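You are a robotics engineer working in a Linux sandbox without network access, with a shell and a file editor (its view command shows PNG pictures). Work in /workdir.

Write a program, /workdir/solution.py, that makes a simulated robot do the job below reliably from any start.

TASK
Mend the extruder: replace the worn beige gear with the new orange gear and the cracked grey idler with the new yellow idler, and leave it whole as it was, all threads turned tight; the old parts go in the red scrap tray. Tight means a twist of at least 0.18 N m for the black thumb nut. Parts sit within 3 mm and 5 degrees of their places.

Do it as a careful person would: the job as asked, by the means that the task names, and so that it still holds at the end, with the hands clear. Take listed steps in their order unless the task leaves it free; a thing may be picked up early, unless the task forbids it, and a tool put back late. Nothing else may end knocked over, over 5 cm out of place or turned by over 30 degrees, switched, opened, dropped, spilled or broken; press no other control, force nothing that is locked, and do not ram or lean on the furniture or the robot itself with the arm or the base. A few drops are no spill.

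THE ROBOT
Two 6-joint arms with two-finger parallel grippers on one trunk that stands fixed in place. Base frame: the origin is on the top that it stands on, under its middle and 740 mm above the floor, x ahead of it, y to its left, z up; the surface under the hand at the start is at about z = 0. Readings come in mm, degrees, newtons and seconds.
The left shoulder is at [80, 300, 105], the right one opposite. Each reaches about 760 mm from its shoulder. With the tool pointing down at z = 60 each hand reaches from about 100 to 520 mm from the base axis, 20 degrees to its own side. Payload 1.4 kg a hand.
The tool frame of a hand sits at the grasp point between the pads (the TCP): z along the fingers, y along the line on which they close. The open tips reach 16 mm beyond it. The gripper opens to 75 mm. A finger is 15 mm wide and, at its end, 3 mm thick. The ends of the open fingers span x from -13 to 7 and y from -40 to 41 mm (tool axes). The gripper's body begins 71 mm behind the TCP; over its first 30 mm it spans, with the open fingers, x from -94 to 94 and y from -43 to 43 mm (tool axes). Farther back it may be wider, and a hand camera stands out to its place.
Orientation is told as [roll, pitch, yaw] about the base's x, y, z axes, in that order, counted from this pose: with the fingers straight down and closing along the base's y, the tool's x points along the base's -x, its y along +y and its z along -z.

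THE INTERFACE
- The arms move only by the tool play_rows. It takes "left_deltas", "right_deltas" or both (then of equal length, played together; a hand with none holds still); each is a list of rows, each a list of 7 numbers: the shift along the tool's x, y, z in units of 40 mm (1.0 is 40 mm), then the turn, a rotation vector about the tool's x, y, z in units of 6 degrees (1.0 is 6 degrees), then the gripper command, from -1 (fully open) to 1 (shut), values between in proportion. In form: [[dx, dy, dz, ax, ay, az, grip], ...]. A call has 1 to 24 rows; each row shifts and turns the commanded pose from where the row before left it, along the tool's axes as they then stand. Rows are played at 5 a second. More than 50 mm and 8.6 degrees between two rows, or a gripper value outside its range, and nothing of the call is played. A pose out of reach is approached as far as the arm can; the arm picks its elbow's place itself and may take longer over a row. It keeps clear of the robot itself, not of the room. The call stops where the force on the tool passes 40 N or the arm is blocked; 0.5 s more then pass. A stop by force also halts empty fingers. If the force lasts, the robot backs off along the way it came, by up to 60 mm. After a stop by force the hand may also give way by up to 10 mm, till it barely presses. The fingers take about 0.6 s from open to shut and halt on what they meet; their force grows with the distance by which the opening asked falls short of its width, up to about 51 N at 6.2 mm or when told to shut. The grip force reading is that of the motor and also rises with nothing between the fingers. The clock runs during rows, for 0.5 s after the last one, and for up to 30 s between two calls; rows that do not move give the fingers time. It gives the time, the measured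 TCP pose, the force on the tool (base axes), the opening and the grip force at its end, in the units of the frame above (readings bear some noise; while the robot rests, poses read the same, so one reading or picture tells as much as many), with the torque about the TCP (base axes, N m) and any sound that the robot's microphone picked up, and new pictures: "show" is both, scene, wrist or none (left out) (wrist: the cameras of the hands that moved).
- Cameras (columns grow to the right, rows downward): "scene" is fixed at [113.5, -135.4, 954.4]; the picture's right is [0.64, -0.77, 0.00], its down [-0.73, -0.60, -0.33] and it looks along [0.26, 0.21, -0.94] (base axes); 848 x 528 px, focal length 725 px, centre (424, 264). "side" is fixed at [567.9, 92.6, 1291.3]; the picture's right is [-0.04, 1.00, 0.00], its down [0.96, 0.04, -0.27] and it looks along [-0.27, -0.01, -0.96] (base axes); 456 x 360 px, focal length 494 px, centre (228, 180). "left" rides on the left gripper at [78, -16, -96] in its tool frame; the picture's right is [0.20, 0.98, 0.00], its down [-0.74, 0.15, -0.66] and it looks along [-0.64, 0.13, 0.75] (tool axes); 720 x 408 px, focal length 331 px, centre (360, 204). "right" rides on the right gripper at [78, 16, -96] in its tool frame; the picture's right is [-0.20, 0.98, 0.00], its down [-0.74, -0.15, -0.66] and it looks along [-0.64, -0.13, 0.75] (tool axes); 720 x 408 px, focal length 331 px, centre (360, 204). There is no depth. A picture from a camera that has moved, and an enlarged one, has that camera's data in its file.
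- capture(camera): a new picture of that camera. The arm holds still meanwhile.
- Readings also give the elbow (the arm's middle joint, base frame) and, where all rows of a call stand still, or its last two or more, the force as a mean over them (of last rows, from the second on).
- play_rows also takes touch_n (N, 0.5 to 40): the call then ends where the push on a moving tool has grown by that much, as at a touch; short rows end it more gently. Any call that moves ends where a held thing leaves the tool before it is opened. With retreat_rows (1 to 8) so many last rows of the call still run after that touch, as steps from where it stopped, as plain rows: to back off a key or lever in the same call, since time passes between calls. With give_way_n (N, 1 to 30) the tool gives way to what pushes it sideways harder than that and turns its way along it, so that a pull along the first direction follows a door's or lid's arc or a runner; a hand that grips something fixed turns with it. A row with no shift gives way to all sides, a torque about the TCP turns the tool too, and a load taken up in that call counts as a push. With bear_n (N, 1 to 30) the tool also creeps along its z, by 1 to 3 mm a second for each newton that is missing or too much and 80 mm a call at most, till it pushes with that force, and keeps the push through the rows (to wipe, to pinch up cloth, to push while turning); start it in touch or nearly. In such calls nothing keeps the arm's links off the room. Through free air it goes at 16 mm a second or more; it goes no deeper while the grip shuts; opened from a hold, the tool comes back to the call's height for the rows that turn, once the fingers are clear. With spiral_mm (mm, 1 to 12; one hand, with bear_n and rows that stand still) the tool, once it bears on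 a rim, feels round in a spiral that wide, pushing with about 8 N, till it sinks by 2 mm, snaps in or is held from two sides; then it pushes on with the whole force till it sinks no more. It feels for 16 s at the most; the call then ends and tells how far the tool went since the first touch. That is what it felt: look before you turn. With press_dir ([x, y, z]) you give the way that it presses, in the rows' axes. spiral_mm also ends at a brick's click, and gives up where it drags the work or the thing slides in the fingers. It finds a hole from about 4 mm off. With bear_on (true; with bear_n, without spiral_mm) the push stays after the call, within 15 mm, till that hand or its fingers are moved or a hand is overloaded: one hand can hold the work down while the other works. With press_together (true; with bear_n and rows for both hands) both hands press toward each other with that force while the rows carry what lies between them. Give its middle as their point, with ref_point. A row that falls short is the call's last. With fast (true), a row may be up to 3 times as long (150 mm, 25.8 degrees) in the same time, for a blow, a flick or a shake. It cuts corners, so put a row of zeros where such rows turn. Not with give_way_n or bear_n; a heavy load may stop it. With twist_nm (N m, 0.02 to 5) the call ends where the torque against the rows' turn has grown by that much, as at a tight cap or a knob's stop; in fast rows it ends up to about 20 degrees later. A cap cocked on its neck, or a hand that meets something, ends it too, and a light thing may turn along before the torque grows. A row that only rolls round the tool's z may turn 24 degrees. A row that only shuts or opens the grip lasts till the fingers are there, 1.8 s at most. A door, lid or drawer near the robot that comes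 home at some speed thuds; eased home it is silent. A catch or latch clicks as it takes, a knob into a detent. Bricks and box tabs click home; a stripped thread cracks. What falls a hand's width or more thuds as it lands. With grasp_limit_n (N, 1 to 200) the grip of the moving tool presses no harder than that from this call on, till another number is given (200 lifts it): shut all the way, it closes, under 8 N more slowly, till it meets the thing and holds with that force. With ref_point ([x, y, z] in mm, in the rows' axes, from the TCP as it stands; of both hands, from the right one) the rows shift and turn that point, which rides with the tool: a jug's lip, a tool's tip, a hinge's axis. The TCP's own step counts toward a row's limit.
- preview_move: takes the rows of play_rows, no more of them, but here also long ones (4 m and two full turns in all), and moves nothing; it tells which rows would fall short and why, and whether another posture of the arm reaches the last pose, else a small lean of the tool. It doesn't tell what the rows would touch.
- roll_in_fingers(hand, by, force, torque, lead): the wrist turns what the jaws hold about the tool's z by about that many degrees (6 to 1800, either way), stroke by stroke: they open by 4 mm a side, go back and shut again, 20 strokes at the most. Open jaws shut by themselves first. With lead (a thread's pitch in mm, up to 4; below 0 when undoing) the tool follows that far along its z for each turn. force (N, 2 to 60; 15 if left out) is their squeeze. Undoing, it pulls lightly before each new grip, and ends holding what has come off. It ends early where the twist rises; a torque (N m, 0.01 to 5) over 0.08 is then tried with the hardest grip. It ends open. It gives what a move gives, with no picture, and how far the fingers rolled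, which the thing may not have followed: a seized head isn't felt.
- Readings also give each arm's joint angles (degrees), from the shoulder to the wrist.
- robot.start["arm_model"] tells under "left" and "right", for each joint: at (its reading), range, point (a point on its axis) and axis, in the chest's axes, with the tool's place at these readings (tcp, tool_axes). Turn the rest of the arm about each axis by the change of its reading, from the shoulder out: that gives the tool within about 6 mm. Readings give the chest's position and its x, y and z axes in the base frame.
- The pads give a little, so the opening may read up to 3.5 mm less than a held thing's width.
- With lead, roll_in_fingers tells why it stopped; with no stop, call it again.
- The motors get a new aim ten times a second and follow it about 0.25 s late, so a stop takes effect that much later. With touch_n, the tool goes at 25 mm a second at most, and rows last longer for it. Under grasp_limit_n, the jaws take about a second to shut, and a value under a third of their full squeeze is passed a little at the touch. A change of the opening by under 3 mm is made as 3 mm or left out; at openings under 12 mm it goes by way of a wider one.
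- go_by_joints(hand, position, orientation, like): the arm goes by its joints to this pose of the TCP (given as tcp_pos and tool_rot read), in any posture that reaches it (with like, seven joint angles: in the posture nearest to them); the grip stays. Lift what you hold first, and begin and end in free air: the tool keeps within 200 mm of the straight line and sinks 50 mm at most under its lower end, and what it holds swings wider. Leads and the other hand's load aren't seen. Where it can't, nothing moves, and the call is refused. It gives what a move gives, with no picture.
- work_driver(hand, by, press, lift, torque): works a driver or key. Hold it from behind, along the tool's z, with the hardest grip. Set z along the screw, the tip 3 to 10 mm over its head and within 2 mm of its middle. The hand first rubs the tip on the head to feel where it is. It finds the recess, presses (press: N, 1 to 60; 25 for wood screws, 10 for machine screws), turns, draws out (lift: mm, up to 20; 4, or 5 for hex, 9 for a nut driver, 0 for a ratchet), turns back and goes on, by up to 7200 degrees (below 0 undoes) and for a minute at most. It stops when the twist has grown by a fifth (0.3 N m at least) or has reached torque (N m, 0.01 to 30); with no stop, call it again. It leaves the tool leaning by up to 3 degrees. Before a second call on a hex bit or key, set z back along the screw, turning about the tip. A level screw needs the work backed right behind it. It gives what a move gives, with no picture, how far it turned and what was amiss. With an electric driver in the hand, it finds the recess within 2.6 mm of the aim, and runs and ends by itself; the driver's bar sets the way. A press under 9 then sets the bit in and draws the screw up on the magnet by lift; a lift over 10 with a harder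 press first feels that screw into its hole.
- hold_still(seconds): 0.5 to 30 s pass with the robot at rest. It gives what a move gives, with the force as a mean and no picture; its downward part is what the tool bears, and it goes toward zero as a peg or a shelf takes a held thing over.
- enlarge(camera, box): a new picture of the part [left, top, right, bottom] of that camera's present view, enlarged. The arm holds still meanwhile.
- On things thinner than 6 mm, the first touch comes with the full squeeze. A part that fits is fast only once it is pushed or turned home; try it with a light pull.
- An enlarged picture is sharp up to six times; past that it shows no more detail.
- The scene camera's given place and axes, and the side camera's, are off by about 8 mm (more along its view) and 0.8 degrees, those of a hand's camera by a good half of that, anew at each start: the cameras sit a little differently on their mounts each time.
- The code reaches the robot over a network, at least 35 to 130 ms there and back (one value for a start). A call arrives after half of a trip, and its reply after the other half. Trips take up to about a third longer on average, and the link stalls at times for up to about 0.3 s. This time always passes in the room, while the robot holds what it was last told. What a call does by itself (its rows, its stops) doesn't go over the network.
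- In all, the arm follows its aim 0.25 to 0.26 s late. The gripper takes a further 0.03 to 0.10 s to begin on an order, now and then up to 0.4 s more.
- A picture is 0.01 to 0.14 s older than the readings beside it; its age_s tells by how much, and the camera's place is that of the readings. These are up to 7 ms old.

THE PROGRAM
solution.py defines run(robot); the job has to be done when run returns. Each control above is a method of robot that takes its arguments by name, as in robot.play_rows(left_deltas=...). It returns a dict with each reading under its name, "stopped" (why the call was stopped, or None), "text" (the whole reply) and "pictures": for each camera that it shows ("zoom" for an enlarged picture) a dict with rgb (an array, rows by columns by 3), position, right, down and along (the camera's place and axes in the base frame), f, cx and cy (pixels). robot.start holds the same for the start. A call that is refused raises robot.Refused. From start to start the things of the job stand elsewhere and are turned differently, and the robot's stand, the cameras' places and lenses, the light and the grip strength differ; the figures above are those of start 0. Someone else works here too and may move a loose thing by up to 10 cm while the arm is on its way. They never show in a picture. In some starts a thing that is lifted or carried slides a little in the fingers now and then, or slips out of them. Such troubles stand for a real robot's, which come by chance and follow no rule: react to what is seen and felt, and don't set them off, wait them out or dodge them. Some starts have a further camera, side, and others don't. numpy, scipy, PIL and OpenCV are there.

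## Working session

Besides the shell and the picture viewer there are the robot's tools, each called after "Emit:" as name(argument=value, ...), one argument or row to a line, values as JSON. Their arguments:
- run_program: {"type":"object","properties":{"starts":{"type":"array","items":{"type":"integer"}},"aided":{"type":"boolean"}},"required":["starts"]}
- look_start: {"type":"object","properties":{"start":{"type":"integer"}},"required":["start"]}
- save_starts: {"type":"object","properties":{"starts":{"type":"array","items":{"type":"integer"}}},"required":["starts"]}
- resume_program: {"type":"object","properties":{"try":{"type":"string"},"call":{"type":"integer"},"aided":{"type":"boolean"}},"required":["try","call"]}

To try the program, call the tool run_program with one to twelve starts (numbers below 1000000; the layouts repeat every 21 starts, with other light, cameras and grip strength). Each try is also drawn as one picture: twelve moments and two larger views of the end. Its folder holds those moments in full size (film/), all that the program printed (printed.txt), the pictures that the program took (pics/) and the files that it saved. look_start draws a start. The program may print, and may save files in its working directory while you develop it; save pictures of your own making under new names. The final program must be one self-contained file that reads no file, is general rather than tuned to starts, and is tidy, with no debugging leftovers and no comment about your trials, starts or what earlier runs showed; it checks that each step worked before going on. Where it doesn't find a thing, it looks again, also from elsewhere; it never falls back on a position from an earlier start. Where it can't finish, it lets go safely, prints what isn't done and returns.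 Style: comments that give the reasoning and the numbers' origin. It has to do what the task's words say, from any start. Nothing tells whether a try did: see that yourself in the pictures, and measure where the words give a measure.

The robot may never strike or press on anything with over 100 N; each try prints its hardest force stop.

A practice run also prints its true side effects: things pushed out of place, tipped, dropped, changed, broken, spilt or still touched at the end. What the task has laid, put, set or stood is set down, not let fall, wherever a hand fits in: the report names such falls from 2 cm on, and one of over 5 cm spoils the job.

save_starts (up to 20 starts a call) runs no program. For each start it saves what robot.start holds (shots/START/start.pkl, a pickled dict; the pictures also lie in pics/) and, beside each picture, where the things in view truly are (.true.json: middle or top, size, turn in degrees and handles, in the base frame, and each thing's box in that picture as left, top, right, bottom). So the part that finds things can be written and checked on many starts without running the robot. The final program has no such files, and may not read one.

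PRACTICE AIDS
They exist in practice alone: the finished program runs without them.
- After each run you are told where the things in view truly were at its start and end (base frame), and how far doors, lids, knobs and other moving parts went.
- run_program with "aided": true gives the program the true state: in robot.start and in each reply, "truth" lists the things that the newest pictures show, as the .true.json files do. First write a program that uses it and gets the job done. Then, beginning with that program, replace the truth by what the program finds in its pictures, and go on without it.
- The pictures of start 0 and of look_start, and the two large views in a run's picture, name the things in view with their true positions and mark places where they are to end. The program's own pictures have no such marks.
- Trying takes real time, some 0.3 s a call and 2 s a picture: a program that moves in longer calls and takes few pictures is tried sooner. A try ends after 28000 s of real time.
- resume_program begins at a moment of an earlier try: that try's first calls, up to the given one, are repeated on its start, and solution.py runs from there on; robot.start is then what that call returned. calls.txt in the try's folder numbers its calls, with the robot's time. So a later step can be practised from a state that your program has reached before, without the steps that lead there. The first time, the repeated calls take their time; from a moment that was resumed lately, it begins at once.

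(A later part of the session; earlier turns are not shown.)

Emit:
run_program(
  starts=[40,41,42,43,44,45,46,47,48,49,50,51],
)

```text
start 40: the program ran to its end; ended at 894 s after 541 calls; force stops 0; side effects: none; picture: runs/041_start40/film.png
truly, at the start (base frame, mm): orange gear middle [196.0, 359.0, 17.0], turned 68.0 degrees; yellow idler middle [295.0, 358.0, 11.0], turned 65.0 degrees; extruder cover middle [230.0, 120.0, 84.0], turned -90.0 degrees; black thumb nut middle [230.0, 130.0, 94.0], turned -90.0 degrees; worn beige gear middle [230.0, 130.0, 67.0], turned -90.0 degrees; cracked grey idler middle [230.0, 155.0, 73.0], turned -90.0 degrees; red scrap tray top [245.0, -28.0, 4.0], turned -90.0 degrees; fan bridge middle [375.0, -330.0, 23.0], turned -90.0 degrees; bridge rest middle [375.0, -330.0, 6.0], turned -90.0 degrees; controller leaflet middle [529.0, -330.0, 133.0], turned -90.0 degrees; extruder leaflet middle [529.0, 237.0, 133.0], turned -91.0 degrees; spares board middle [296.0, 297.0, 11.0], turned -90.0 degrees; stepper driver middle [290.0, -178.0, 18.0], turned -90.0 degrees; stepper driver middle [240.0, -178.0, 18.0], turned -90.0 degrees; stepper driver middle [290.0, -126.0, 18.0], turned -90.0 degrees; driver holder middle [240.0, -152.0, 6.0], turned -90.0 degrees
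truly, at the end (base frame, mm): orange gear middle [230.0, 130.0, 67.0], turned 58.0 degrees; yellow idler middle [230.0, 155.0, 73.0], turned -90.0 degrees; extruder cover middle [230.0, 120.0, 84.0], turned -89.0 degrees; black thumb nut middle [230.0, 130.0, 94.0], turned -165.0 degrees; worn beige gear middle [202.0, -27.0, 16.0], turned -175.0 degrees; cracked grey idler middle [270.0, -36.0, 10.0], turned -90.0 degrees; red scrap tray top [245.0, -28.0, 4.0], turned -90.0 degrees; fan bridge middle [375.0, -330.0, 23.0], turned -90.0 degrees; bridge rest middle [375.0, -330.0, 6.0], turned -90.0 degrees; controller leaflet middle [529.0, -330.0, 133.0], turned -90.0 degrees; stepper driver middle [290.0, -178.0, 18.0], turned -90.0 degrees; motor pinion middle [230.0, 95.0, 60.0], turned to 0.0 degrees (shut 0.0, open 360.0); stepper driver middle [240.0, -178.0, 18.0], turned -90.0 degrees; stepper driver middle [290.0, -126.0, 18.0], turned -90.0 degrees; driver holder middle [240.0, -152.0, 6.0], turned -90.0 degrees; stepper driver middle [240.0, -126.0, 18.0], turned -90.0 degrees
truly, parts that move: motor pinion turns from 0 (shut) to 360 (open) degrees: 0 at the start, 0 to 0 on the way, 0 at the end
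Trouble: the cover is not where it was
Done.

start 41: the program ran to its end; ended at 870 s after 531 calls; force stops 0; side effects: none; picture: runs/041_start41/film.png
truly, at the start (base frame, mm): orange gear middle [326.0, 324.0, 19.0], turned 16.0 degrees; yellow idler middle [135.0, 151.0, 6.0], turned -153.0 degrees; extruder cover middle [280.0, 120.0, 84.0], turned -90.0 degrees; black thumb nut middle [280.0, 130.0, 94.0], turned -90.0 degrees; worn beige gear middle [280.0, 130.0, 67.0], turned -90.0 degrees; cracked grey idler middle [280.0, 155.0, 73.0], turned -90.0 degrees; red scrap tray top [295.0, -28.0, 4.0], turned -90.0 degrees; fan bridge middle [425.0, -330.0, 23.0], turned -90.0 degrees; bridge rest middle [425.0, -330.0, 6.0], turned -90.0 degrees; spares board middle [292.0, 270.0, 11.0], turned -89.0 degrees; stepper driver middle [340.0, -178.0, 18.0], turned -90.0 degrees; controller leaflet middle [579.0, -330.0, 133.0], turned -90.0 degrees; stepper driver middle [290.0, -178.0, 18.0], turned -90.0 degrees; stepper driver middle [340.0, -126.0, 18.0], turned -90.0 degrees; driver holder middle [290.0, -152.0, 6.0], turned -90.0 degrees; extruder leaflet middle [568.0, 159.0, 133.0], turned -74.0 degrees
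truly, at the end (base frame, mm): orange gear middle [280.0, 130.0, 67.0], turned 5.0 degrees; yellow idler middle [280.0, 155.0, 73.0], turned -90.0 degrees; extruder cover middle [280.0, 120.0, 84.0], turned -90.0 degrees; black thumb nut middle [280.0, 130.0, 95.0], turned -146.0 degrees; worn beige gear middle [257.0, -39.0, 16.0], turned 6.0 degrees; cracked grey idler middle [317.0, -28.0, 10.0], turned -89.0 degrees; red scrap tray top [295.0, -28.0, 4.0], turned -90.0 degrees; fan bridge middle [425.0, -330.0, 23.0], turned -90.0 degrees; bridge rest middle [425.0, -330.0, 6.0], turned -90.0 degrees; stepper driver middle [340.0, -178.0, 18.0], turned -90.0 degrees; controller leaflet middle [579.0, -330.0, 133.0], turned -90.0 degrees; stepper driver middle [290.0, -178.0, 18.0], turned -90.0 degrees; stepper driver middle [340.0, -126.0, 18.0], turned -90.0 degrees; driver holder middle [290.0, -152.0, 6.0], turned -90.0 degrees; stepper driver middle [290.0, -126.0, 18.0], turned -90.0 degrees; motor pinion middle [280.0, 95.0, 60.0], turned to 0.0 degrees (shut 0.0, open 360.0)
truly, parts that move: motor pinion turns from 0 (shut) to 360 (open) degrees: 0 at the start, 0 to 0 on the way, 0 at the end
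Trouble: it slipped out of the fingers
Done.

start 42: the program ran to its end; ended at 860 s after 528 calls; force stops 0; side effects: none; picture: runs/041_start42/film.png
truly, at the start (base frame, mm): orange gear middle [329.0, 250.0, 24.0], turned 66.0 degrees; yellow idler middle [376.0, 65.0, 6.0], turned 178.0 degrees; extruder cover middle [280.0, 70.0, 84.0], turned -90.0 degrees; black thumb nut middle [280.0, 80.0, 94.0], turned -90.0 degrees; worn beige gear middle [280.0, 80.0, 67.0], turned -90.0 degrees; cracked grey idler middle [280.0, 105.0, 73.0], turned -90.0 degrees; red scrap tray top [295.0, -78.0, 4.0], turned -90.0 degrees; stepper driver middle [340.0, -228.0, 18.0], turned -90.0 degrees; fan bridge middle [425.0, -380.0, 23.0], turned -90.0 degrees; bridge rest middle [425.0, -380.0, 6.0], turned -90.0 degrees; stepper driver middle [290.0, -228.0, 18.0], turned -90.0 degrees; spares board middle [291.0, 244.0, 11.0], turned -95.0 degrees; stepper driver middle [340.0, -176.0, 18.0], turned -90.0 degrees; driver holder middle [290.0, -202.0, 6.0], turned -90.0 degrees; stepper driver middle [290.0, -176.0, 18.0], turned -90.0 degrees; controller leaflet middle [579.0, -380.0, 133.0], turned -90.0 degrees
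truly, at the end (base frame, mm): orange gear middle [280.0, 80.0, 67.0], turned 68.0 degrees; yellow idler middle [280.0, 105.0, 73.0], turned -91.0 degrees; extruder cover middle [280.0, 70.0, 84.0], turned -91.0 degrees; black thumb nut middle [280.0, 80.0, 94.0], turned -168.0 degrees; worn beige gear middle [256.0, -86.0, 16.0], turned -175.0 degrees; cracked grey idler middle [318.0, -69.0, 10.0], turned -90.0 degrees; red scrap tray top [295.0, -78.0, 4.0], turned -90.0 degrees; stepper driver middle [340.0, -228.0, 18.0], turned -90.0 degrees; fan bridge middle [425.0, -380.0, 23.0], turned -90.0 degrees; bridge rest middle [425.0, -380.0, 6.0], turned -90.0 degrees; stepper driver middle [290.0, -228.0, 18.0], turned -90.0 degrees; stepper driver middle [340.0, -176.0, 18.0], turned -90.0 degrees; driver holder middle [290.0, -202.0, 6.0], turned -90.0 degrees; stepper driver middle [290.0, -176.0, 18.0], turned -90.0 degrees; controller leaflet middle [579.0, -380.0, 133.0], turned -90.0 degrees; steel thumb nut middle [235.0, -228.0, 13.0], turned -90.0 degrees
truly, parts that move: motor pinion turns from 0 (shut) to 360 (open) degrees: 0 at the start, 0 to 0 on the way, 0 at the end
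Done.

start 43: the program ran to its end; ended at 126 s after 80 calls; force stops 0; side effects: none; picture: runs/041_start43/film.png
truly, at the start (base frame, mm): orange gear middle [411.0, 230.0, 19.0], turned 24.0 degrees; yellow idler middle [378.0, 127.0, 6.0], turned 62.0 degrees; extruder cover middle [280.0, 120.0, 84.0], turned -90.0 degrees; black thumb nut middle [280.0, 130.0, 94.0], turned -90.0 degrees; worn beige gear middle [280.0, 130.0, 67.0], turned -90.0 degrees; cracked grey idler middle [280.0, 155.0, 73.0], turned -90.0 degrees; red scrap tray top [295.0, -28.0, 4.0], turned -90.0 degrees; fan bridge middle [425.0, -330.0, 23.0], turned -90.0 degrees; bridge rest middle [425.0, -330.0, 6.0], turned -90.0 degrees; spares board middle [312.0, 252.0, 11.0], turned -91.0 degrees; stepper driver middle [340.0, -178.0, 18.0], turned -90.0 degrees; controller leaflet middle [579.0, -330.0, 133.0], turned -90.0 degrees; stepper driver middle [290.0, -178.0, 18.0], turned -90.0 degrees; stepper driver middle [340.0, -126.0, 18.0], turned -90.0 degrees; driver holder middle [290.0, -152.0, 6.0], turned -90.0 degrees; stepper driver middle [290.0, -126.0, 18.0], turned -90.0 degrees
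truly, at the end (base frame, mm): orange gear middle [411.0, 230.0, 19.0], turned 24.0 degrees; yellow idler middle [378.0, 127.0, 6.0], turned 62.0 degrees; extruder cover middle [280.0, 120.0, 84.0], turned -90.0 degrees; black thumb nut middle [280.0, 130.0, 94.0], turned -90.0 degrees; worn beige gear middle [280.0, 130.0, 67.0], turned -90.0 degrees; cracked grey idler middle [280.0, 155.0, 73.0], turned -90.0 degrees; red scrap tray top [295.0, -28.0, 4.0], turned -90.0 degrees; fan bridge middle [425.0, -330.0, 23.0], turned -90.0 degrees; bridge rest middle [425.0, -330.0, 6.0], turned -90.0 degrees; stepper driver middle [340.0, -178.0, 18.0], turned -90.0 degrees; controller leaflet middle [579.0, -330.0, 133.0], turned -90.0 degrees; stepper driver middle [290.0, -178.0, 18.0], turned -90.0 degrees; stepper driver middle [340.0, -126.0, 18.0], turned -90.0 degrees; driver holder middle [290.0, -152.0, 6.0], turned -90.0 degrees; stepper driver middle [290.0, -126.0, 18.0], turned -90.0 degrees; steel thumb nut middle [235.0, -178.0, 13.0], turned -90.0 degrees
truly, parts that move: motor pinion turns from 0 (shut) to 360 (open) degrees: 0 at the start, 0 to 0 on the way, 0 at the end
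Trouble: the hand is held up by something
Trouble: the hand is held up by something
Trouble: the hand is held up by something
Trouble: the hand is held up by something
Trouble: the hand is held up by something
Trouble: the hand is held up by something
Trouble: the hand is held up by something
Trouble: the hand is held up by something
Trouble: the hand is held up by something
Trouble: the hand is held up by something
Trouble: the hand is held up by something
Trouble: the hand is held up by something
Not done: the old idler is not in the scrap tray; the old gear is not in the scrap tray; the new gear is not fitted; the new idler is not fitted; the cover is not fitted; the thumb nut is not fitted; the thumb nut is not tight

start 44: the program ran to its end; ended at 842 s after 515 calls; force stops 0; side effects: none; picture: runs/041_start44/film.png
truly, at the start (base frame, mm): orange gear middle [385.0, 367.0, 12.0], turned 142.0 degrees; yellow idler middle [167.0, 200.0, 6.0], turned 19.0 degrees; extruder cover middle [280.0, 120.0, 84.0], turned -90.0 degrees; black thumb nut middle [280.0, 130.0, 94.0], turned -90.0 degrees; worn beige gear middle [280.0, 130.0, 67.0], turned -90.0 degrees; cracked grey idler middle [280.0, 155.0, 73.0], turned -90.0 degrees; red scrap tray top [295.0, -28.0, 4.0], turned -90.0 degrees; fan bridge middle [425.0, -330.0, 23.0], turned -90.0 degrees; bridge rest middle [425.0, -330.0, 6.0], turned -90.0 degrees; spares board middle [295.0, 280.0, 11.0], turned -90.0 degrees; stepper driver middle [340.0, -178.0, 18.0], turned -90.0 degrees; controller leaflet middle [579.0, -330.0, 133.0], turned -90.0 degrees; stepper driver middle [290.0, -178.0, 18.0], turned -90.0 degrees; stepper driver middle [340.0, -126.0,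 18.0], turned -90.0 degrees; driver holder middle [290.0, -152.0, 6.0], turned -90.0 degrees; stepper driver middle [290.0, -126.0, 18.0], turned -90.0 degrees
truly, at the end (base frame, mm): orange gear middle [280.0, 130.0, 67.0], turned 132.0 degrees; yellow idler middle [280.0, 155.0, 73.0], turned -90.0 degrees; extruder cover middle [281.0, 120.0, 84.0], turned -90.0 degrees; black thumb nut middle [280.0, 130.0, 95.0], turned -171.0 degrees; worn beige gear middle [254.0, -18.0, 16.0], turned -5.0 degrees; cracked grey idler middle [319.0, -27.0, 10.0], turned -90.0 degrees; red scrap tray top [295.0, -28.0, 4.0], turned -90.0 degrees; fan bridge middle [425.0, -330.0, 23.0], turned -90.0 degrees; bridge rest middle [425.0, -330.0, 6.0], turned -90.0 degrees; stepper driver middle [340.0, -178.0, 18.0], turned -90.0 degrees; controller leaflet middle [579.0, -330.0, 133.0], turned -90.0 degrees; stepper driver middle [290.0, -178.0, 18.0], turned -90.0 degrees; stepper driver middle [340.0, -126.0, 18.0], turned -90.0 degrees; motor pinion middle [280.0, 95.0, 60.0], turned to 0.0 degrees (shut 0.0, open 360.0); driver holder middle [290.0, -152.0, 6.0], turned -90.0 degrees; stepper driver middle [290.0, -126.0, 18.0], turned -90.0 degrees
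truly, parts that move: motor pinion turns from 0 (shut) to 360 (open) degrees: 0 at the start, 0 to 0 on the way, 0 at the end
Done.

start 45: the program ran to its end; ended at 924 s after 573 calls; force stops 0; side effects: none; picture: runs/041_start45/film.png
truly, at the start (base frame, mm): orange gear middle [164.0, 465.0, 12.0], turned 23.0 degrees; yellow idler middle [370.0, 591.0, 6.0], turned 160.0 degrees; extruder cover middle [280.0, 320.0, 84.0], turned -90.0 degrees; black thumb nut middle [280.0, 330.0, 94.0], turned -90.0 degrees; worn beige gear middle [280.0, 330.0, 67.0], turned -90.0 degrees; cracked grey idler middle [280.0, 355.0, 73.0], turned -90.0 degrees; red scrap tray top [295.0, 172.0, 4.0], turned -90.0 degrees; black terminal plug middle [354.0, -308.0, 18.0], turned -90.0 degrees; motor pinion middle [280.0, 295.0, 60.0], turned to 0.0 degrees (shut 0.0, open 360.0); green terminal plug middle [312.0, -282.0, 18.0], turned -90.0 degrees; orange terminal plug middle [312.0, -334.0, 18.0], turned -90.0 degrees; plug holder middle [290.0, -308.0, 8.0], turned -90.0 degrees; grey relay middle [268.0, -282.0, 23.0], turned -90.0 degrees; memory stick middle [268.0, -334.0, 28.0], turned -90.0 degrees; extruder leaflet middle [574.0, 381.0, 133.0], turned -76.0 degrees; red scrap tray middle [295.0, 172.0, 12.0], turned -90.0 degrees
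truly, at the end (base frame, mm): orange gear middle [171.0, 491.0, 12.0], turned 21.0 degrees; yellow idler middle [370.0, 591.0, 6.0], turned 160.0 degrees; extruder cover middle [86.0, 530.0, 4.0], turned 10.0 degrees; black thumb nut middle [149.0, 44.0, 7.0], turned 157.0 degrees; worn beige gear middle [254.0, 172.0, 16.0], turned 5.0 degrees; cracked grey idler middle [316.0, 179.0, 10.0], turned -90.0 degrees; red scrap tray top [295.0, 171.0, 4.0], turned -90.0 degrees; black terminal plug middle [354.0, -308.0, 18.0], turned -90.0 degrees; green terminal plug middle [312.0, -282.0, 18.0], turned -90.0 degrees; orange terminal plug middle [312.0, -334.0, 18.0], turned -90.0 degrees; plug holder middle [290.0, -308.0, 8.0], turned -90.0 degrees; grey relay middle [268.0, -282.0, 23.0], turned -90.0 degrees; memory stick middle [268.0, -334.0, 28.0], turned -90.0 degrees; fan bridge middle [425.0, -130.0, 23.0], turned -90.0 degrees; red fuse middle [228.0, -282.0, 16.0], turned -90.0 degrees; blue fuse middle [228.0, -334.0, 16.0], turned -90.0 degrees
truly, parts that move: motor pinion turns from 0 (shut) to 360 (open) degrees: 0 at the start, 0 to 0 on the way, 0 at the end
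Trouble: the fingers do not get down to the new gear
Trouble: the fingers do not get down to the new gear
Trouble: the fingers do not get down to the new gear
Trouble: the fingers do not get down to the new gear
Trouble: the fingers do not get down to the new gear
Trouble: the fingers do not get down to the new gear
Trouble: the fingers do not get down to the new gear
Trouble: the fingers do not get down to the new gear
Trouble: the fingers do not get down to the new gear
Trouble: the fingers do not get down to the new gear
Trouble: the fingers do not get down to the new gear
Trouble: the fingers do not get down to the new gear
Not done: the new gear is not fitted; the new idler is not fitted; the cover is not fitted; the thumb nut is not fitted; the thumb nut is not tight

start 46: the program ran to its end; ended at 967 s after 595 calls; force stops 0; side effects: none; picture: runs/041_start46/film.png
truly, at the start (base frame, mm): orange gear middle [363.0, 561.0, 16.0], turned 147.0 degrees; yellow idler middle [182.0, 473.0, 6.0], turned 32.0 degrees; extruder cover middle [280.0, 320.0, 84.0], turned -90.0 degrees; black thumb nut middle [280.0, 330.0, 94.0], turned -90.0 degrees; worn beige gear middle [280.0, 330.0, 67.0], turned -90.0 degrees; cracked grey idler middle [280.0, 355.0, 73.0], turned -90.0 degrees; red scrap tray top [295.0, 172.0, 4.0], turned -90.0 degrees; black terminal plug middle [354.0, -308.0, 18.0], turned -90.0 degrees; motor pinion middle [280.0, 295.0, 60.0], turned to 0.0 degrees (shut 0.0, open 360.0); green terminal plug middle [312.0, -282.0, 18.0], turned -90.0 degrees; plug holder middle [290.0, -308.0, 8.0], turned -90.0 degrees; grey relay middle [268.0, -282.0, 23.0], turned -90.0 degrees; red scrap tray middle [295.0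, 172.0, 12.0], turned -90.0 degrees; fan bridge middle [425.0, -130.0, 23.0], turned -90.0 degrees; bridge rest middle [425.0, -130.0, 6.0], turned -90.0 degrees; spares board middle [358.0, 488.0, 11.0], turned -80.0 degrees
truly, at the end (base frame, mm): orange gear middle [280.0, 330.0, 67.0], turned 123.0 degrees; yellow idler middle [280.0, 355.0, 73.0], turned -90.0 degrees; extruder cover middle [281.0, 320.0, 84.0], turned -89.0 degrees; black thumb nut middle [280.0, 330.0, 95.0], turned -169.0 degrees; worn beige gear middle [245.0, 172.0, 16.0], turned -5.0 degrees; cracked grey idler middle [315.0, 173.0, 10.0], turned -90.0 degrees; red scrap tray top [295.0, 172.0, 4.0], turned -90.0 degrees; black terminal plug middle [354.0, -308.0, 18.0], turned -90.0 degrees; green terminal plug middle [312.0, -282.0, 18.0], turned -90.0 degrees; plug holder middle [290.0, -308.0, 8.0], turned -90.0 degrees; grey relay middle [268.0, -282.0, 23.0], turned -90.0 degrees; motor pinion middle [280.0, 295.0, 60.0], turned to -0.4 degrees (shut 0.0, open 360.0); fan bridge middle [425.0, -130.0, 23.0], turned -90.0 degrees; bridge rest middle [425.0, -130.0, 6.0], turned -90.0 degrees; controller leaflet middle [579.0, -130.0, 133.0], turned -90.0 degrees; spares board middle [358.0, 487.0, 11.0], turned -80.0 degrees
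truly, parts that move: motor pinion turns from 0 (shut) to 360 (open) degrees: 0 at the start, -0.4 to 0 on the way, -0.4 at the end
Trouble: the fingers do not get down to the new gear
Trouble: the hand is held up by something
Trouble: the hand is held up by something
Done.

start 47: the program ran to its end; ended at 867 s after 521 calls; force stops 0; side effects: none; picture: runs/041_start47/film.png
truly, at the start (base frame, mm): orange gear middle [237.0, 359.0, 21.0], turned 38.0 degrees; yellow idler middle [199.0, 130.0, 6.0], turned 175.0 degrees; extruder cover middle [280.0, 120.0, 84.0], turned -90.0 degrees; black thumb nut middle [280.0, 130.0, 94.0], turned -90.0 degrees; worn beige gear middle [280.0, 130.0, 67.0], turned -90.0 degrees; cracked grey idler middle [280.0, 155.0, 73.0], turned -90.0 degrees; red scrap tray top [295.0, -28.0, 4.0], turned -90.0 degrees; fan bridge middle [425.0, -330.0, 23.0], turned -90.0 degrees; bridge rest middle [425.0, -330.0, 6.0], turned -90.0 degrees; spares board middle [304.0, 317.0, 11.0], turned -102.0 degrees; stepper driver middle [340.0, -178.0, 18.0], turned -90.0 degrees; controller leaflet middle [579.0, -330.0, 133.0], turned -90.0 degrees; stepper driver middle [290.0, -178.0, 18.0], turned -90.0 degrees; stepper driver middle [340.0, -126.0, 18.0], turned -90.0 degrees; driver holder middle [290.0, -152.0, 6.0], turned -90.0 degrees; stepper driver middle [290.0, -126.0, 18.0], turned -90.0 degrees
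truly, at the end (base frame, mm): orange gear middle [280.0, 130.0, 67.0], turned 35.0 degrees; yellow idler middle [280.0, 155.0, 73.0], turned -90.0 degrees; extruder cover middle [280.0, 120.0, 84.0], turned -90.0 degrees; black thumb nut middle [280.0, 130.0, 94.0], turned 150.0 degrees; worn beige gear middle [254.0, -27.0, 16.0], turned -5.0 degrees; cracked grey idler middle [318.0, -18.0, 10.0], turned -90.0 degrees; red scrap tray top [295.0, -28.0, 4.0], turned -90.0 degrees; fan bridge middle [425.0, -330.0, 23.0], turned -90.0 degrees; bridge rest middle [425.0, -330.0, 6.0], turned -90.0 degrees; stepper driver middle [340.0, -178.0, 18.0], turned -90.0 degrees; controller leaflet middle [579.0, -330.0, 133.0], turned -90.0 degrees; stepper driver middle [290.0, -178.0, 18.0], turned -90.0 degrees; stepper driver middle [340.0, -126.0, 18.0], turned -90.0 degrees; motor pinion middle [280.0, 95.0, 60.0], turned to 0.9 degrees (shut 0.0, open 360.0); driver holder middle [290.0, -152.0, 6.0], turned -90.0 degrees; stepper driver middle [290.0, -126.0, 18.0], turned -90.0 degrees
truly, parts that move: motor pinion turns from 0 (shut) to 360 (open) degrees: 0 at the start, 0 to 0.9 on the way, 0.9 at the end
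Done.

start 48: the program ran to its end; ended at 970 s after 620 calls; force stops 0; side effects: ext board was pushed out of place; picture: runs/041_start48/film.png
truly, at the start (base frame, mm): orange gear middle [181.0, 498.0, 19.0], turned -18.0 degrees; yellow idler middle [419.0, 384.0, 6.0], turned 80.0 degrees; extruder cover middle [280.0, 320.0, 84.0], turned -90.0 degrees; black thumb nut middle [280.0, 330.0, 94.0], turned -90.0 degrees; worn beige gear middle [280.0, 330.0, 67.0], turned -90.0 degrees; cracked grey idler middle [280.0, 355.0, 73.0], turned -90.0 degrees; red scrap tray top [295.0, 172.0, 4.0], turned -90.0 degrees; black terminal plug middle [354.0, -308.0, 18.0], turned -90.0 degrees; motor pinion middle [280.0, 295.0, 60.0], turned to 0.0 degrees (shut 0.0, open 360.0); green terminal plug middle [312.0, -282.0, 18.0], turned -90.0 degrees; plug holder middle [290.0, -308.0, 8.0], turned -90.0 degrees; grey relay middle [268.0, -282.0, 23.0], turned -90.0 degrees; red scrap tray middle [295.0, 172.0, 12.0], turned -90.0 degrees; fan bridge middle [425.0, -130.0, 23.0], turned -90.0 degrees; bridge rest middle [425.0, -130.0, 6.0], turned -90.0 degrees; extruder leaflet middle [611.0, 368.0, 133.0], turned -91.0 degrees
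truly, at the end (base frame, mm): orange gear middle [259.0, 582.0, 18.0], turned -28.0 degrees; yellow idler middle [419.0, 384.0, 6.0], turned 80.0 degrees; extruder cover middle [78.0, 535.0, 4.0], turned 170.0 degrees; black thumb nut middle [145.0, 48.0, 7.0], turned 11.0 degrees; worn beige gear middle [245.0, 180.0, 16.0], turned -6.0 degrees; cracked grey idler middle [316.0, 180.0, 10.0], turned -89.0 degrees; red scrap tray top [295.0, 172.0, 4.0], turned -90.0 degrees; black terminal plug middle [354.0, -308.0, 18.0], turned -90.0 degrees; green terminal plug middle [312.0, -282.0, 18.0], turned -90.0 degrees; plug holder middle [290.0, -308.0, 8.0], turned -90.0 degrees; grey relay middle [268.0, -282.0, 23.0], turned -90.0 degrees; fan bridge middle [425.0, -130.0, 23.0], turned -90.0 degrees; red fuse middle [228.0, -282.0, 16.0], turned -90.0 degrees; bridge rest middle [425.0, -130.0, 6.0], turned -90.0 degrees; controller leaflet middle [579.0, -130.0, 133.0], turned -90.0 degrees; motor pinion middle [280.0, 295.0, 60.0], turned to 0.0 degrees (shut 0.0, open 360.0)
truly, parts that move: motor pinion turns from 0 (shut) to 360 (open) degrees: 0 at the start, 0 to 0 on the way, 0 at the end
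Trouble: it slipped out of the fingers
Trouble: the arm was stopped (stopped in row 8 (left hand): the held thing left the tool; the commanded pose is now the measured one)
Trouble: the arm was stopped (stopped in row 8 (left hand): the held thing left the tool; the commanded pose is now the measured one)
Trouble: the arm was stopped (stopped in row 8 (left hand): the held thing left the tool; the commanded pose is now the measured one)
Trouble: the arm was stopped (stopped in row 8 (left hand): the held thing left the tool; the commanded pose is now the measured one)
Trouble: the fingers do not get down to the new gear
Trouble: the fingers do not get down to the new gear
Trouble: the fingers do not get down to the new gear
Trouble: the fingers do not get down to the new gear
Trouble: the fingers do not get down to the new gear
Trouble: the fingers do not get down to the new gear
Trouble: the fingers do not get down to the new gear
Trouble: the fingers do not get down to the new gear
Trouble: the fingers do not get down to the new gear
Trouble: the fingers do not get down to the new gear
Trouble: the fingers do not get down to the new gear
Trouble: the fingers do not get down to the new gear
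Not done: the new gear is not fitted; the new idler is not fitted; the cover is not fitted; the thumb nut is not fitted; the thumb nut is not tight

start 49: the program ran to its end; ended at 881 s after 517 calls; force stops 0; side effects: none; picture: runs/041_start49/film.png
truly, at the start (base frame, mm): orange gear middle [280.0, 347.0, 18.0], turned 144.0 degrees; yellow idler middle [430.0, 313.0, 6.0], turned -9.0 degrees; extruder cover middle [280.0, 120.0, 84.0], turned -90.0 degrees; black thumb nut middle [280.0, 130.0, 94.0], turned -90.0 degrees; worn beige gear middle [280.0, 130.0, 67.0], turned -90.0 degrees; cracked grey idler middle [280.0, 155.0, 73.0], turned -90.0 degrees; red scrap tray top [295.0, -28.0, 4.0], turned -90.0 degrees; fan bridge middle [425.0, -330.0, 23.0], turned -90.0 degrees; bridge rest middle [425.0, -330.0, 6.0], turned -90.0 degrees; stepper driver middle [340.0, -178.0, 18.0], turned -90.0 degrees; spares board middle [263.0, 291.0, 11.0], turned -121.0 degrees; controller leaflet middle [579.0, -330.0, 133.0], turned -90.0 degrees; stepper driver middle [290.0, -178.0, 18.0], turned -90.0 degrees; stepper driver middle [340.0, -126.0, 18.0], turned -90.0 degrees; driver holder middle [290.0, -152.0, 6.0], turned -90.0 degrees; stepper driver middle [290.0, -126.0, 18.0], turned -90.0 degrees
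truly, at the end (base frame, mm): orange gear middle [280.0, 130.0, 67.0], turned 142.0 degrees; yellow idler middle [280.0, 155.0, 73.0], turned -90.0 degrees; extruder cover middle [280.0, 120.0, 84.0], turned -90.0 degrees; black thumb nut middle [280.0, 130.0, 94.0], turned -167.0 degrees; worn beige gear middle [251.0, -37.0, 16.0], turned -95.0 degrees; cracked grey idler middle [315.0, -21.0, 10.0], turned -90.0 degrees; red scrap tray top [291.0, -28.0, 4.0], turned -90.0 degrees; fan bridge middle [425.0, -330.0, 23.0], turned -90.0 degrees; bridge rest middle [425.0, -330.0, 6.0], turned -90.0 degrees; stepper driver middle [340.0, -178.0, 18.0], turned -90.0 degrees; controller leaflet middle [579.0, -330.0, 133.0], turned -90.0 degrees; stepper driver middle [290.0, -178.0, 18.0], turned -90.0 degrees; stepper driver middle [340.0, -126.0, 18.0], turned -90.0 degrees; motor pinion middle [280.0, 95.0, 60.0], turned to 0.0 degrees (shut 0.0, open 360.0); driver holder middle [290.0, -152.0, 6.0], turned -90.0 degrees; stepper driver middle [290.0, -126.0, 18.0], turned -90.0 degrees
truly, parts that move: motor pinion turns from 0 (shut) to 360 (open) degrees: 0 at the start, 0 to 0 on the way, 0 at the end
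Done.

start 50: the program ran to its end; ended at 497 s after 333 calls; force stops 0; side effects: ext gear is still touched; picture: runs/041_start50/film.png
truly, at the start (base frame, mm): orange gear middle [252.0, 313.0, 17.0], turned 34.0 degrees; yellow idler middle [177.0, 200.0, 16.0], turned -65.0 degrees; extruder cover middle [230.0, 70.0, 84.0], turned -90.0 degrees; black thumb nut middle [230.0, 80.0, 94.0], turned -90.0 degrees; worn beige gear middle [230.0, 80.0, 67.0], turned -90.0 degrees; cracked grey idler middle [230.0, 105.0, 73.0], turned -90.0 degrees; red scrap tray top [245.0, -78.0, 4.0], turned -90.0 degrees; fan bridge middle [375.0, -380.0, 23.0], turned -90.0 degrees; bridge rest middle [375.0, -380.0, 6.0], turned -90.0 degrees; controller leaflet middle [529.0, -380.0, 133.0], turned -90.0 degrees; stepper driver middle [290.0, -228.0, 18.0], turned -90.0 degrees; stepper driver middle [290.0, -176.0, 18.0], turned -90.0 degrees; extruder leaflet middle [529.0, 145.0, 133.0], turned -86.0 degrees; stepper driver middle [240.0, -228.0, 18.0], turned -90.0 degrees; spares board middle [225.0, 236.0, 11.0], turned -78.0 degrees; driver holder middle [240.0, -202.0, 6.0], turned -90.0 degrees
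truly, at the end (base frame, mm): orange gear middle [169.0, 339.0, 29.0], turned 11.0 degrees; yellow idler middle [177.0, 200.0, 16.0], turned -65.0 degrees; extruder cover middle [116.0, 86.0, 4.0], turned -70.0 degrees; black thumb nut middle [340.0, 159.0, 7.0], turned -160.0 degrees; worn beige gear middle [205.0, -89.0, 16.0], turned -84.0 degrees; cracked grey idler middle [271.0, -72.0, 10.0], turned -90.0 degrees; red scrap tray top [245.0, -78.0, 4.0], turned -90.0 degrees; spares board middle [225.0, 236.0, 11.0], turned -78.0 degrees; fan bridge middle [375.0, -380.0, 23.0], turned -90.0 degrees; bridge rest middle [375.0, -380.0, 6.0], turned -90.0 degrees; controller leaflet middle [529.0, -380.0, 133.0], turned -90.0 degrees; stepper driver middle [290.0, -228.0, 18.0], turned -90.0 degrees; stepper driver middle [290.0, -176.0, 18.0], turned -90.0 degrees; stepper driver middle [240.0, -228.0, 18.0], turned -90.0 degrees; driver holder middle [240.0, -202.0, 6.0], turned -90.0 degrees; stepper driver middle [240.0, -176.0, 18.0], turned -90.0 degrees
truly, parts that move: motor pinion turns from 0 (shut) to 360 (open) degrees: 0 at the start, 0 to 0 on the way, 0 at the end
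Trouble: the new gear is not where it was
Trouble: the arm was stopped (out of reach)
Trouble: a place is out of reach
Trouble: a place is out of reach
Trouble: a place is out of reach
Trouble: a place is out of reach
Trouble: a place is out of reach
Trouble: a place is out of reach
Trouble: a place is out of reach
Trouble: a place is out of reach
Trouble: a place is out of reach
Trouble: a place is out of reach
Trouble: a place is out of reach
Trouble: a place is out of reach
Trouble: a place is out of reach
Not done: the new gear is not fitted; the new idler is not fitted; the cover is not fitted; the thumb nut is not fitted; the thumb nut is not tight

start 51: the program ran to its end; ended at 861 s after 541 calls; force stops 0; side effects: none; picture: runs/041_start51/film.png
truly, at the start (base frame, mm): orange gear middle [323.0, 378.0, 12.0], turned 75.0 degrees; yellow idler middle [128.0, 164.0, 6.0], turned -61.0 degrees; extruder cover middle [280.0, 120.0, 84.0], turned -90.0 degrees; black thumb nut middle [280.0, 130.0, 94.0], turned -90.0 degrees; worn beige gear middle [280.0, 130.0, 67.0], turned -90.0 degrees; cracked grey idler middle [280.0, 155.0, 73.0], turned -90.0 degrees; red scrap tray top [295.0, -28.0, 4.0], turned -90.0 degrees; fan bridge middle [425.0, -330.0, 23.0], turned -90.0 degrees; bridge rest middle [425.0, -330.0, 6.0], turned -90.0 degrees; spares board middle [295.0, 280.0, 11.0], turned -90.0 degrees; stepper driver middle [340.0, -178.0, 18.0], turned -90.0 degrees; controller leaflet middle [579.0, -330.0, 133.0], turned -90.0 degrees; stepper driver middle [290.0, -178.0, 18.0], turned -90.0 degrees; extruder leaflet middle [592.0, 246.0, 133.0], turned -97.0 degrees; stepper driver middle [340.0, -126.0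, 18.0], turned -90.0 degrees; driver holder middle [290.0, -152.0, 6.0], turned -90.0 degrees
truly, at the end (base frame, mm): orange gear middle [280.0, 130.0, 67.0], turned 69.0 degrees; yellow idler middle [280.0, 155.0, 73.0], turned -90.0 degrees; extruder cover middle [280.0, 120.0, 84.0], turned -91.0 degrees; black thumb nut middle [280.0, 130.0, 94.0], turned -72.0 degrees; worn beige gear middle [251.0, -36.0, 16.0], turned -84.0 degrees; cracked grey idler middle [320.0, -22.0, 10.0], turned -90.0 degrees; red scrap tray top [295.0, -28.0, 4.0], turned -90.0 degrees; fan bridge middle [425.0, -330.0, 23.0], turned -90.0 degrees; bridge rest middle [425.0, -330.0, 6.0], turned -90.0 degrees; stepper driver middle [340.0, -178.0, 18.0], turned -90.0 degrees; controller leaflet middle [579.0, -330.0, 133.0], turned -90.0 degrees; stepper driver middle [290.0, -178.0, 18.0], turned -90.0 degrees; stepper driver middle [340.0, -126.0, 18.0], turned -90.0 degrees; driver holder middle [290.0, -152.0, 6.0], turned -90.0 degrees; motor pinion middle [280.0, 95.0, 60.0], turned to 0.0 degrees (shut 0.0, open 360.0); stepper driver middle [290.0, -126.0, 18.0], turned -90.0 degrees
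truly, parts that move: motor pinion turns from 0 (shut) to 360 (open) degrees: 0 at the start, 0 to 0 on the way, 0 at the end
Trouble: the new idler is not where it was
Done.
```

```bash
cd /workdir; grep -v -E "  fit" runs/041_start43/log.txt | sed -n '1,62p' | cut -c1-190 | tail -42
```

```text
  learn [  3.25 -13.38  27.5    7.44   1.81   0.  ] -> [ 0.15  0.48 -6.67  9.68  3.29 -4.49 -0.01 -0.1 ] [621.6 185.5   0. ]
sight scrap tray 0.62 [314.01  16.63  28.57] [-0.9   3.82]
sight new gear 0.88 [358.46 252.2    6.13] [ 0.98 22.51]
sight new idler 0.72 [378.35 163.45   4.74] [152.76   7.38]
CHECKPOINT call 18 t 25.10 stack ['old gear', 'old idler', 'cover', 'thumb nut'] held None real 28.50
  play 31 [ -0.4  -27.33  31.16   6.91   1.81   0.19] [-7.3, 1.5, -5.1] 0.11 4.00 None 
  play 31 [ 0.02 -3.16 -0.36  2.79  0.7   0.47] [-12.5, 2.7, 2.7] 0.06 3.80 None 
  play 1 [ 0.01 -3.1  -0.45  2.83  0.69  0.46] [-10.3, 1.7, 3.0] 0.02 3.80 None 
  play 2 [ 0.1  -3.19  0.76  2.03  0.57  0.53] [-4.7, 1.1, 4.1] 0.00 43.60 None 
  play 11 [-0.16 -5.15 -1.89  2.94  0.63 -0.41] [-5.7, 1.2, 11.5] -0.14 43.60 None 
  play 3 [-0.12 -0.27 -0.07  0.13  0.04 -0.06] [-6.7, 1.2, -3.1] -0.02 43.80 None 
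TROUBLE the hand is held up by something 
CHECKPOINT call 24 t 44.50 stack ['old gear', 'old idler', 'cover', 'thumb nut'] held None real 41.37
  play 3 [ 0.02 -2.55 -0.48  1.02  0.93  0.05] [-13.2, 2.2, 0.6] 0.00 43.60 None 
  play 1 [ 0.05 -2.37 -0.81  1.49  0.91  0.12] [-14.7, 2.2, -1.2] 0.03 43.60 None 
  play 2 [ 0.02 -2.46 -0.64  1.43  0.81  0.14] [-14.4, 2.4, -0.7] 0.00 43.60 None 
  play 11 [-0.04 -5.25 -1.55  2.55  1.06 -0.15] [-3.0, -0.4, 14.7] -0.18 43.60 None 
  play 3 [-0.07 -0.68  0.67 -0.22  0.16 -0.05] [8.8, -3.7, 7.6] 0.03 43.80 None 
TROUBLE the hand is held up by something 
CHECKPOINT call 29 t 51.50 stack ['old gear', 'old idler', 'cover', 'thumb nut'] held None real 47.49
  play 3 [ 0.13 -3.72  2.01  0.12  1.05  0.37] [-14.6, 2.1, -0.4] 0.01 43.60 None 
  play 1 [ 0.13 -3.72  2.02  0.21  1.02  0.28] [-15.2, 2.1, -0.3] 0.02 43.60 None 
  play 2 [ 0.11 -3.78  2.09  0.21  0.92  0.3 ] [-15.4, 1.8, -0.4] 0.03 43.60 None 
  play 11 [-0.24 -5.18 -1.78  2.81  0.39 -0.17] [-5.1, -0.1, 13.2] -0.16 43.60 None 
  play 3 [ 0.03  0.   -0.78  0.64  0.22  0.03] [-11.3, 2.3, -4.9] 0.00 43.80 None 
TROUBLE the hand is held up by something 
CHECKPOINT call 34 t 58.60 stack ['old gear', 'old idler', 'cover', 'thumb nut'] held None real 53.48
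  play 3 [ 0.11 -3.75  1.95  0.55  0.74  0.29] [-14.8, 2.6, -0.4] -0.02 43.60 None 
  play 1 [ 0.1  -3.69  1.84  0.6   0.74  0.29] [-15.2, 3.2, 0.0] 0.03 43.60 None 
  play 2 [ 0.1  -3.69  1.84  0.6   0.74  0.29] [-15.3, 3.0, -0.9] -0.02 43.60 None 
  play 11 [-0.12 -5.5  -1.23  2.26  0.52 -0.23] [-9.6, 1.9, 9.5] -0.18 43.60 None 
  play 3 [-0.12 -0.38  0.14  0.    0.18 -0.01] [3.9, -1.3, 5.7] -0.01 43.60 None 
TROUBLE the hand is held up by something 
CHECKPOINT call 39 t 65.70 stack ['old gear', 'old idler', 'cover', 'thumb nut'] held None real 58.97
  play 3 [ 0.13 -3.34  1.13  0.73  0.93  0.32] [-15.1, 2.1, -0.7] -0.01 43.60 None 
  play 1 [ 0.13 -3.43  1.32  0.63  0.94  0.32] [-14.6, 2.4, -0.2] 0.03 43.60 None 
  play 2 [ 0.1  -3.36  1.17  0.73  0.83  0.34] [-15.4, 2.3, 0.1] -0.02 43.60 None 
  play 11 [-0.23 -5.91 -0.34  1.69  0.41 -0.2 ] [-8.4, 2.0, 10.9] -0.15 43.60 None 
  play 3 [-0.08 -1.59  2.63 -1.67  0.08 -0.06] [10.6, -2.7, 7.2] 0.01 43.80 None 
TROUBLE the hand is held up by something 
CHECKPOINT call 44 t 72.70 stack ['old gear', 'old idler', 'cover', 'thumb nut'] held None real 64.83
  play 3 [ 0.11 -5.12  4.89 -1.43  0.8   0.35] [-14.4, 1.8, -1.0] 0.06 43.60 None 
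```

```bash
cd /workdir && n=$(grep -n -m1 "down on new gear" runs/041_start45/log.txt | cut -d: -f1); sed -n "$n,\$p" runs/041_start45/log.txt | grep -v -E "resync" | head -34 | cut -c1-170; grep learn runs/041_start45/log.txt | tail -1
```

```text
down on new gear 0.70 [173.12 466.64   2.87] [1.42 2.43]
grasp new gear 0.02 [ 0.   0.  28.5] lean 0.00 tool 0.00
  play 3 [-0.35 -0.7   1.09 -0.71 -0.57 -0.56] [-2.8, -3.7, -3.1] 0.00 74.80 None 
  play 2 [ 0.05  0.1   0.97 -0.55 -0.09 -0.47] [-2.0, -0.7, -3.2] -0.07 74.80 None 
  play 6 [-0.36 -0.67 -0.03  0.29 -0.61 -0.6 ] [-2.2, 1.0, 1.8] -0.05 74.80 None 
  play 2 [-0.17 -0.63  0.    0.17 -0.48 -0.51] [-1.9, -0.7, 1.7] -0.03 35.80 None 
  play 30 [-1.11 -1.4  -1.82  2.12 -0.82  0.63] [0.2, 1.9, 2.4] 0.05 35.80 None 
  play 30 [-0.4  -0.34 -0.98  0.85 -0.72  0.32] [-0.1, 0.6, 2.5] 0.05 35.80 None 
  miss [ -3.17 -15.21  -0.08   0.2   -0.36 -20.45]
  play 10 [-0.32 -0.56 -0.92  1.   -0.72  0.3 ] [-0.1, 0.7, 2.7] 0.01 35.80 None 
  miss [ -3.88 -15.52  -0.37   0.2   -0.36 -20.35]
  play 10 [-0.19 -0.56 -0.49  0.36 -0.71  0.14] [-0.5, 0.9, 3.2] 0.06 35.80 None 
  miss [ -3.68 -14.68   1.39   0.02  -0.22 -20.06]
LOOK 28 t 427.80 tcp [158.53 462.6   54.97]
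  fit 28 new gear q 0.64 n 500 match 0.91 area 7600 [ 0.18 -0.02 -2.17  0.32  0.02  0.25]
  play 21 [ 0.21 -1.81 -2.82  4.16 -0.05  0.43] [-1.6, -1.2, 17.9] -0.12 35.60 None 
  play 2 [ 0.14 -0.6   0.02  0.09  0.09  0.05] [-1.0, 1.7, 1.9] -0.08 35.60 None 
TROUBLE the fingers do not get down to the new gear 
CHECKPOINT call 260 t 434.00 stack [] held None real 404.31
  play 9 [-0.02  0.51  1.02 -0.7  -0.21 -0.11] [-2.8, -0.6, -4.3] 0.00 35.80 None 
  play 10 [ 0.17 -0.53  0.92  0.48  0.48 -0.97] [-4.3, -2.7, -4.2] -0.06 35.80 None 
  play 1 [ 0.27 -0.38  0.79  0.52  0.52 -0.17] [-3.6, -3.0, -4.0] -0.07 35.80 None 
  play 2 [ 0.25 -0.49  0.9   0.52  0.52 -0.19] [-0.6, -0.2, -0.6] -0.01 74.80 None 
  play 10 [-0.37 -0.76 -0.7   0.59 -0.65 -0.67] [-1.7, 1.4, 2.8] -0.04 74.80 None 
LOOK 29 t 445.20 tcp [173.27 466.35 134.19]
  fit 29 new gear q 0.82 n 175 match 0.95 area 4826 [-1.39  0.08  3.04  0.49 -1.02 -3.93]
  fit 29 new gear q 0.82 n 175 match 0.95 area 4845 [-1.68 -0.81 -0.13  0.44 -0.92 -3.77]
down on new gear 0.73 [172.02 466.8    3.87] [-3.77  1.02]
grasp new gear 0.04 [ 0.   0.  28.5] lean 0.00 tool 0.00
  play 3 [-0.43 -0.53  0.46 -0.52 -0.64 -0.52] [-2.3, -2.5, -3.5] -0.01 74.80 None 
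  play 2 [-0.07  0.55  0.84 -0.73 -0.16  0.83] [0.0, 0.0, -2.6] 0.09 74.80 None 
  play 6 [-0.19 -0.4  -0.82  0.66 -0.57 -0.15] [0.0, 0.0, 2.5] -0.04 74.80 None 
  play 2 [-0.24 -0.39 -0.78  0.55 -0.65 -0.21] [-0.4, 0.2, 2.4] 0.01 35.80 None 
  play 18 [-0.29 -0.32 -1.15  1.06 -0.74  0.38] [-1.6, 1.0, 3.0] 0.03 35.80 None 
  learn [-0.33  0.43 -0.09  0.23 -0.06  0.13] -> [-0.02 -0.26 -0.66 -1.3   0.76  1.41  0.12  0.1 ] [288.68 329.87  -0.44]
```

```bash
cd /workdir && sed -n '/def hover_over_loose/,/def take/p' old/v5/job.py; head -22 runs/041_start43/log.txt | cut -c1-190; python3 ov.py 041_start43 2 3 4 5 6 7 >/dev/null
```

```text
    def hover_over_loose(self, part):
        arm, bench = self.arm, self.bench
        self.find(part)
        choice = self.cheapest(self.grasps_of(part), part)
        if choice is None:
            raise Trouble(f'there is no room to grasp the {part.name}')
        _, T, _, G, width = choice
        self.failed.append(T)   # until the part is in hand
        back = pose((0, 0, -HOVER))
        arm.travel(T @ back)
        arm.set_opening(width + SLACK)
        for _ in range(4):
            arm.settle_within(T @ back, 1.5, 3)
            look = bench.look(apply(T @ inv(G), part.shape.points))
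            fit = bench.fit(look, part, T @ inv(G), [4, 4, 4, 4, 4, 0.01 if part.is_round else 4])
            if fit.quality < 0.45 or fit.match < 0.6:
                part.not_at.append(part.pose[:3, 3])
                raise Trouble(f'the {part.name} is not where it was')
            part.pose = levelled(fit.pose, 5)
            T, before = part.pose @ G, T
            if np.abs(nudge_between(before, T)).max() < 3:
                break
        return T, G, width

    def take(self, part):
  play 7 [ 0.08  0.33 -0.33 -0.61 -0.61  0.47] [2.9, -0.8, 3.7] 0.02 75.00 None 
  play 2 [ 0.06  0.33 -0.33 -0.61 -0.61  0.45] [4.4, -1.6, 3.7] 0.04 75.00 None 
  play 11 [ 0.03  0.5  -0.61 -0.56 -0.97  0.42] [3.0, -1.5, 3.6] 0.04 75.00 None 
LOOK 1 t 5.80 tcp [262.1 376.9 232. ]
mount [-0.46  0.87 -4.64 -0.45 -0.11 -0.18] 0.94
  play 2 [ 0.03  0.38 -0.51 -0.66 -0.95  0.31] [3.0, -1.6, 3.2] 0.05 75.00 None 
  play 2 [-0.07  0.47 -0.57 -0.57 -0.94  0.21] [1.7, -0.6, 2.2] -0.01 4.00 None 
  play 18 [ 0.38 -0.2   0.   -0.38 -0.58  0.04] [1.0, 1.1, 0.8] -0.08 4.00 None 
LOOK 2 t 12.60 tcp [185.8 127.4 231.8]
  play 9 [ 0.58 -0.07  0.08 -0.21 -0.2   0.37] [0.8, -3.6, 2.4] 0.00 4.00 None 
LOOK 3 t 15.10 tcp [254.9 214.  231.3]
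  play 9 [-0.04  0.45 -0.04  0.06  0.5   0.17] [1.3, -1.8, 2.1] 0.05 4.00 None 
LOOK 4 t 17.60 tcp [272.2 327.1 231.1]
  play 9 [ 0.09  0.25 -0.05  0.13  0.63  0.26] [2.3, -1.4, 1.4] 0.07 4.00 None 
LOOK 5 t 20.10 tcp [229.6 429.3 231.9]
  play 9 [ 0.3  -0.15  0.05 -0.25  0.88  0.34] [2.6, -1.1, 3.4] 0.09 4.00 None 
LOOK 6 t 22.60 tcp [142.6 497.1 233.2]
  play 9 [ 0.36 -0.63  0.04 -0.07  0.52  0.72] [0.8, -2.1, 0.0] 0.06 4.00 None 
LOOK 7 t 25.10 tcp [ 33.7 510.  234. ]
sight None 0.66 [621.6  185.5  -28.42] [13.57  7.65]
  learn [  3.25 -13.38  27.5    7.44   1.81   0.  ] -> [ 0.15  0.48 -6.67  9.68  3.29 -4.49 -0.01 -0.1 ] [621.6 185.5   0. ]
  fit 2 extruder q 0.00 n 0 match 0.00 area 0 [ 0.  0. -0.  0.  0.  0.]
```

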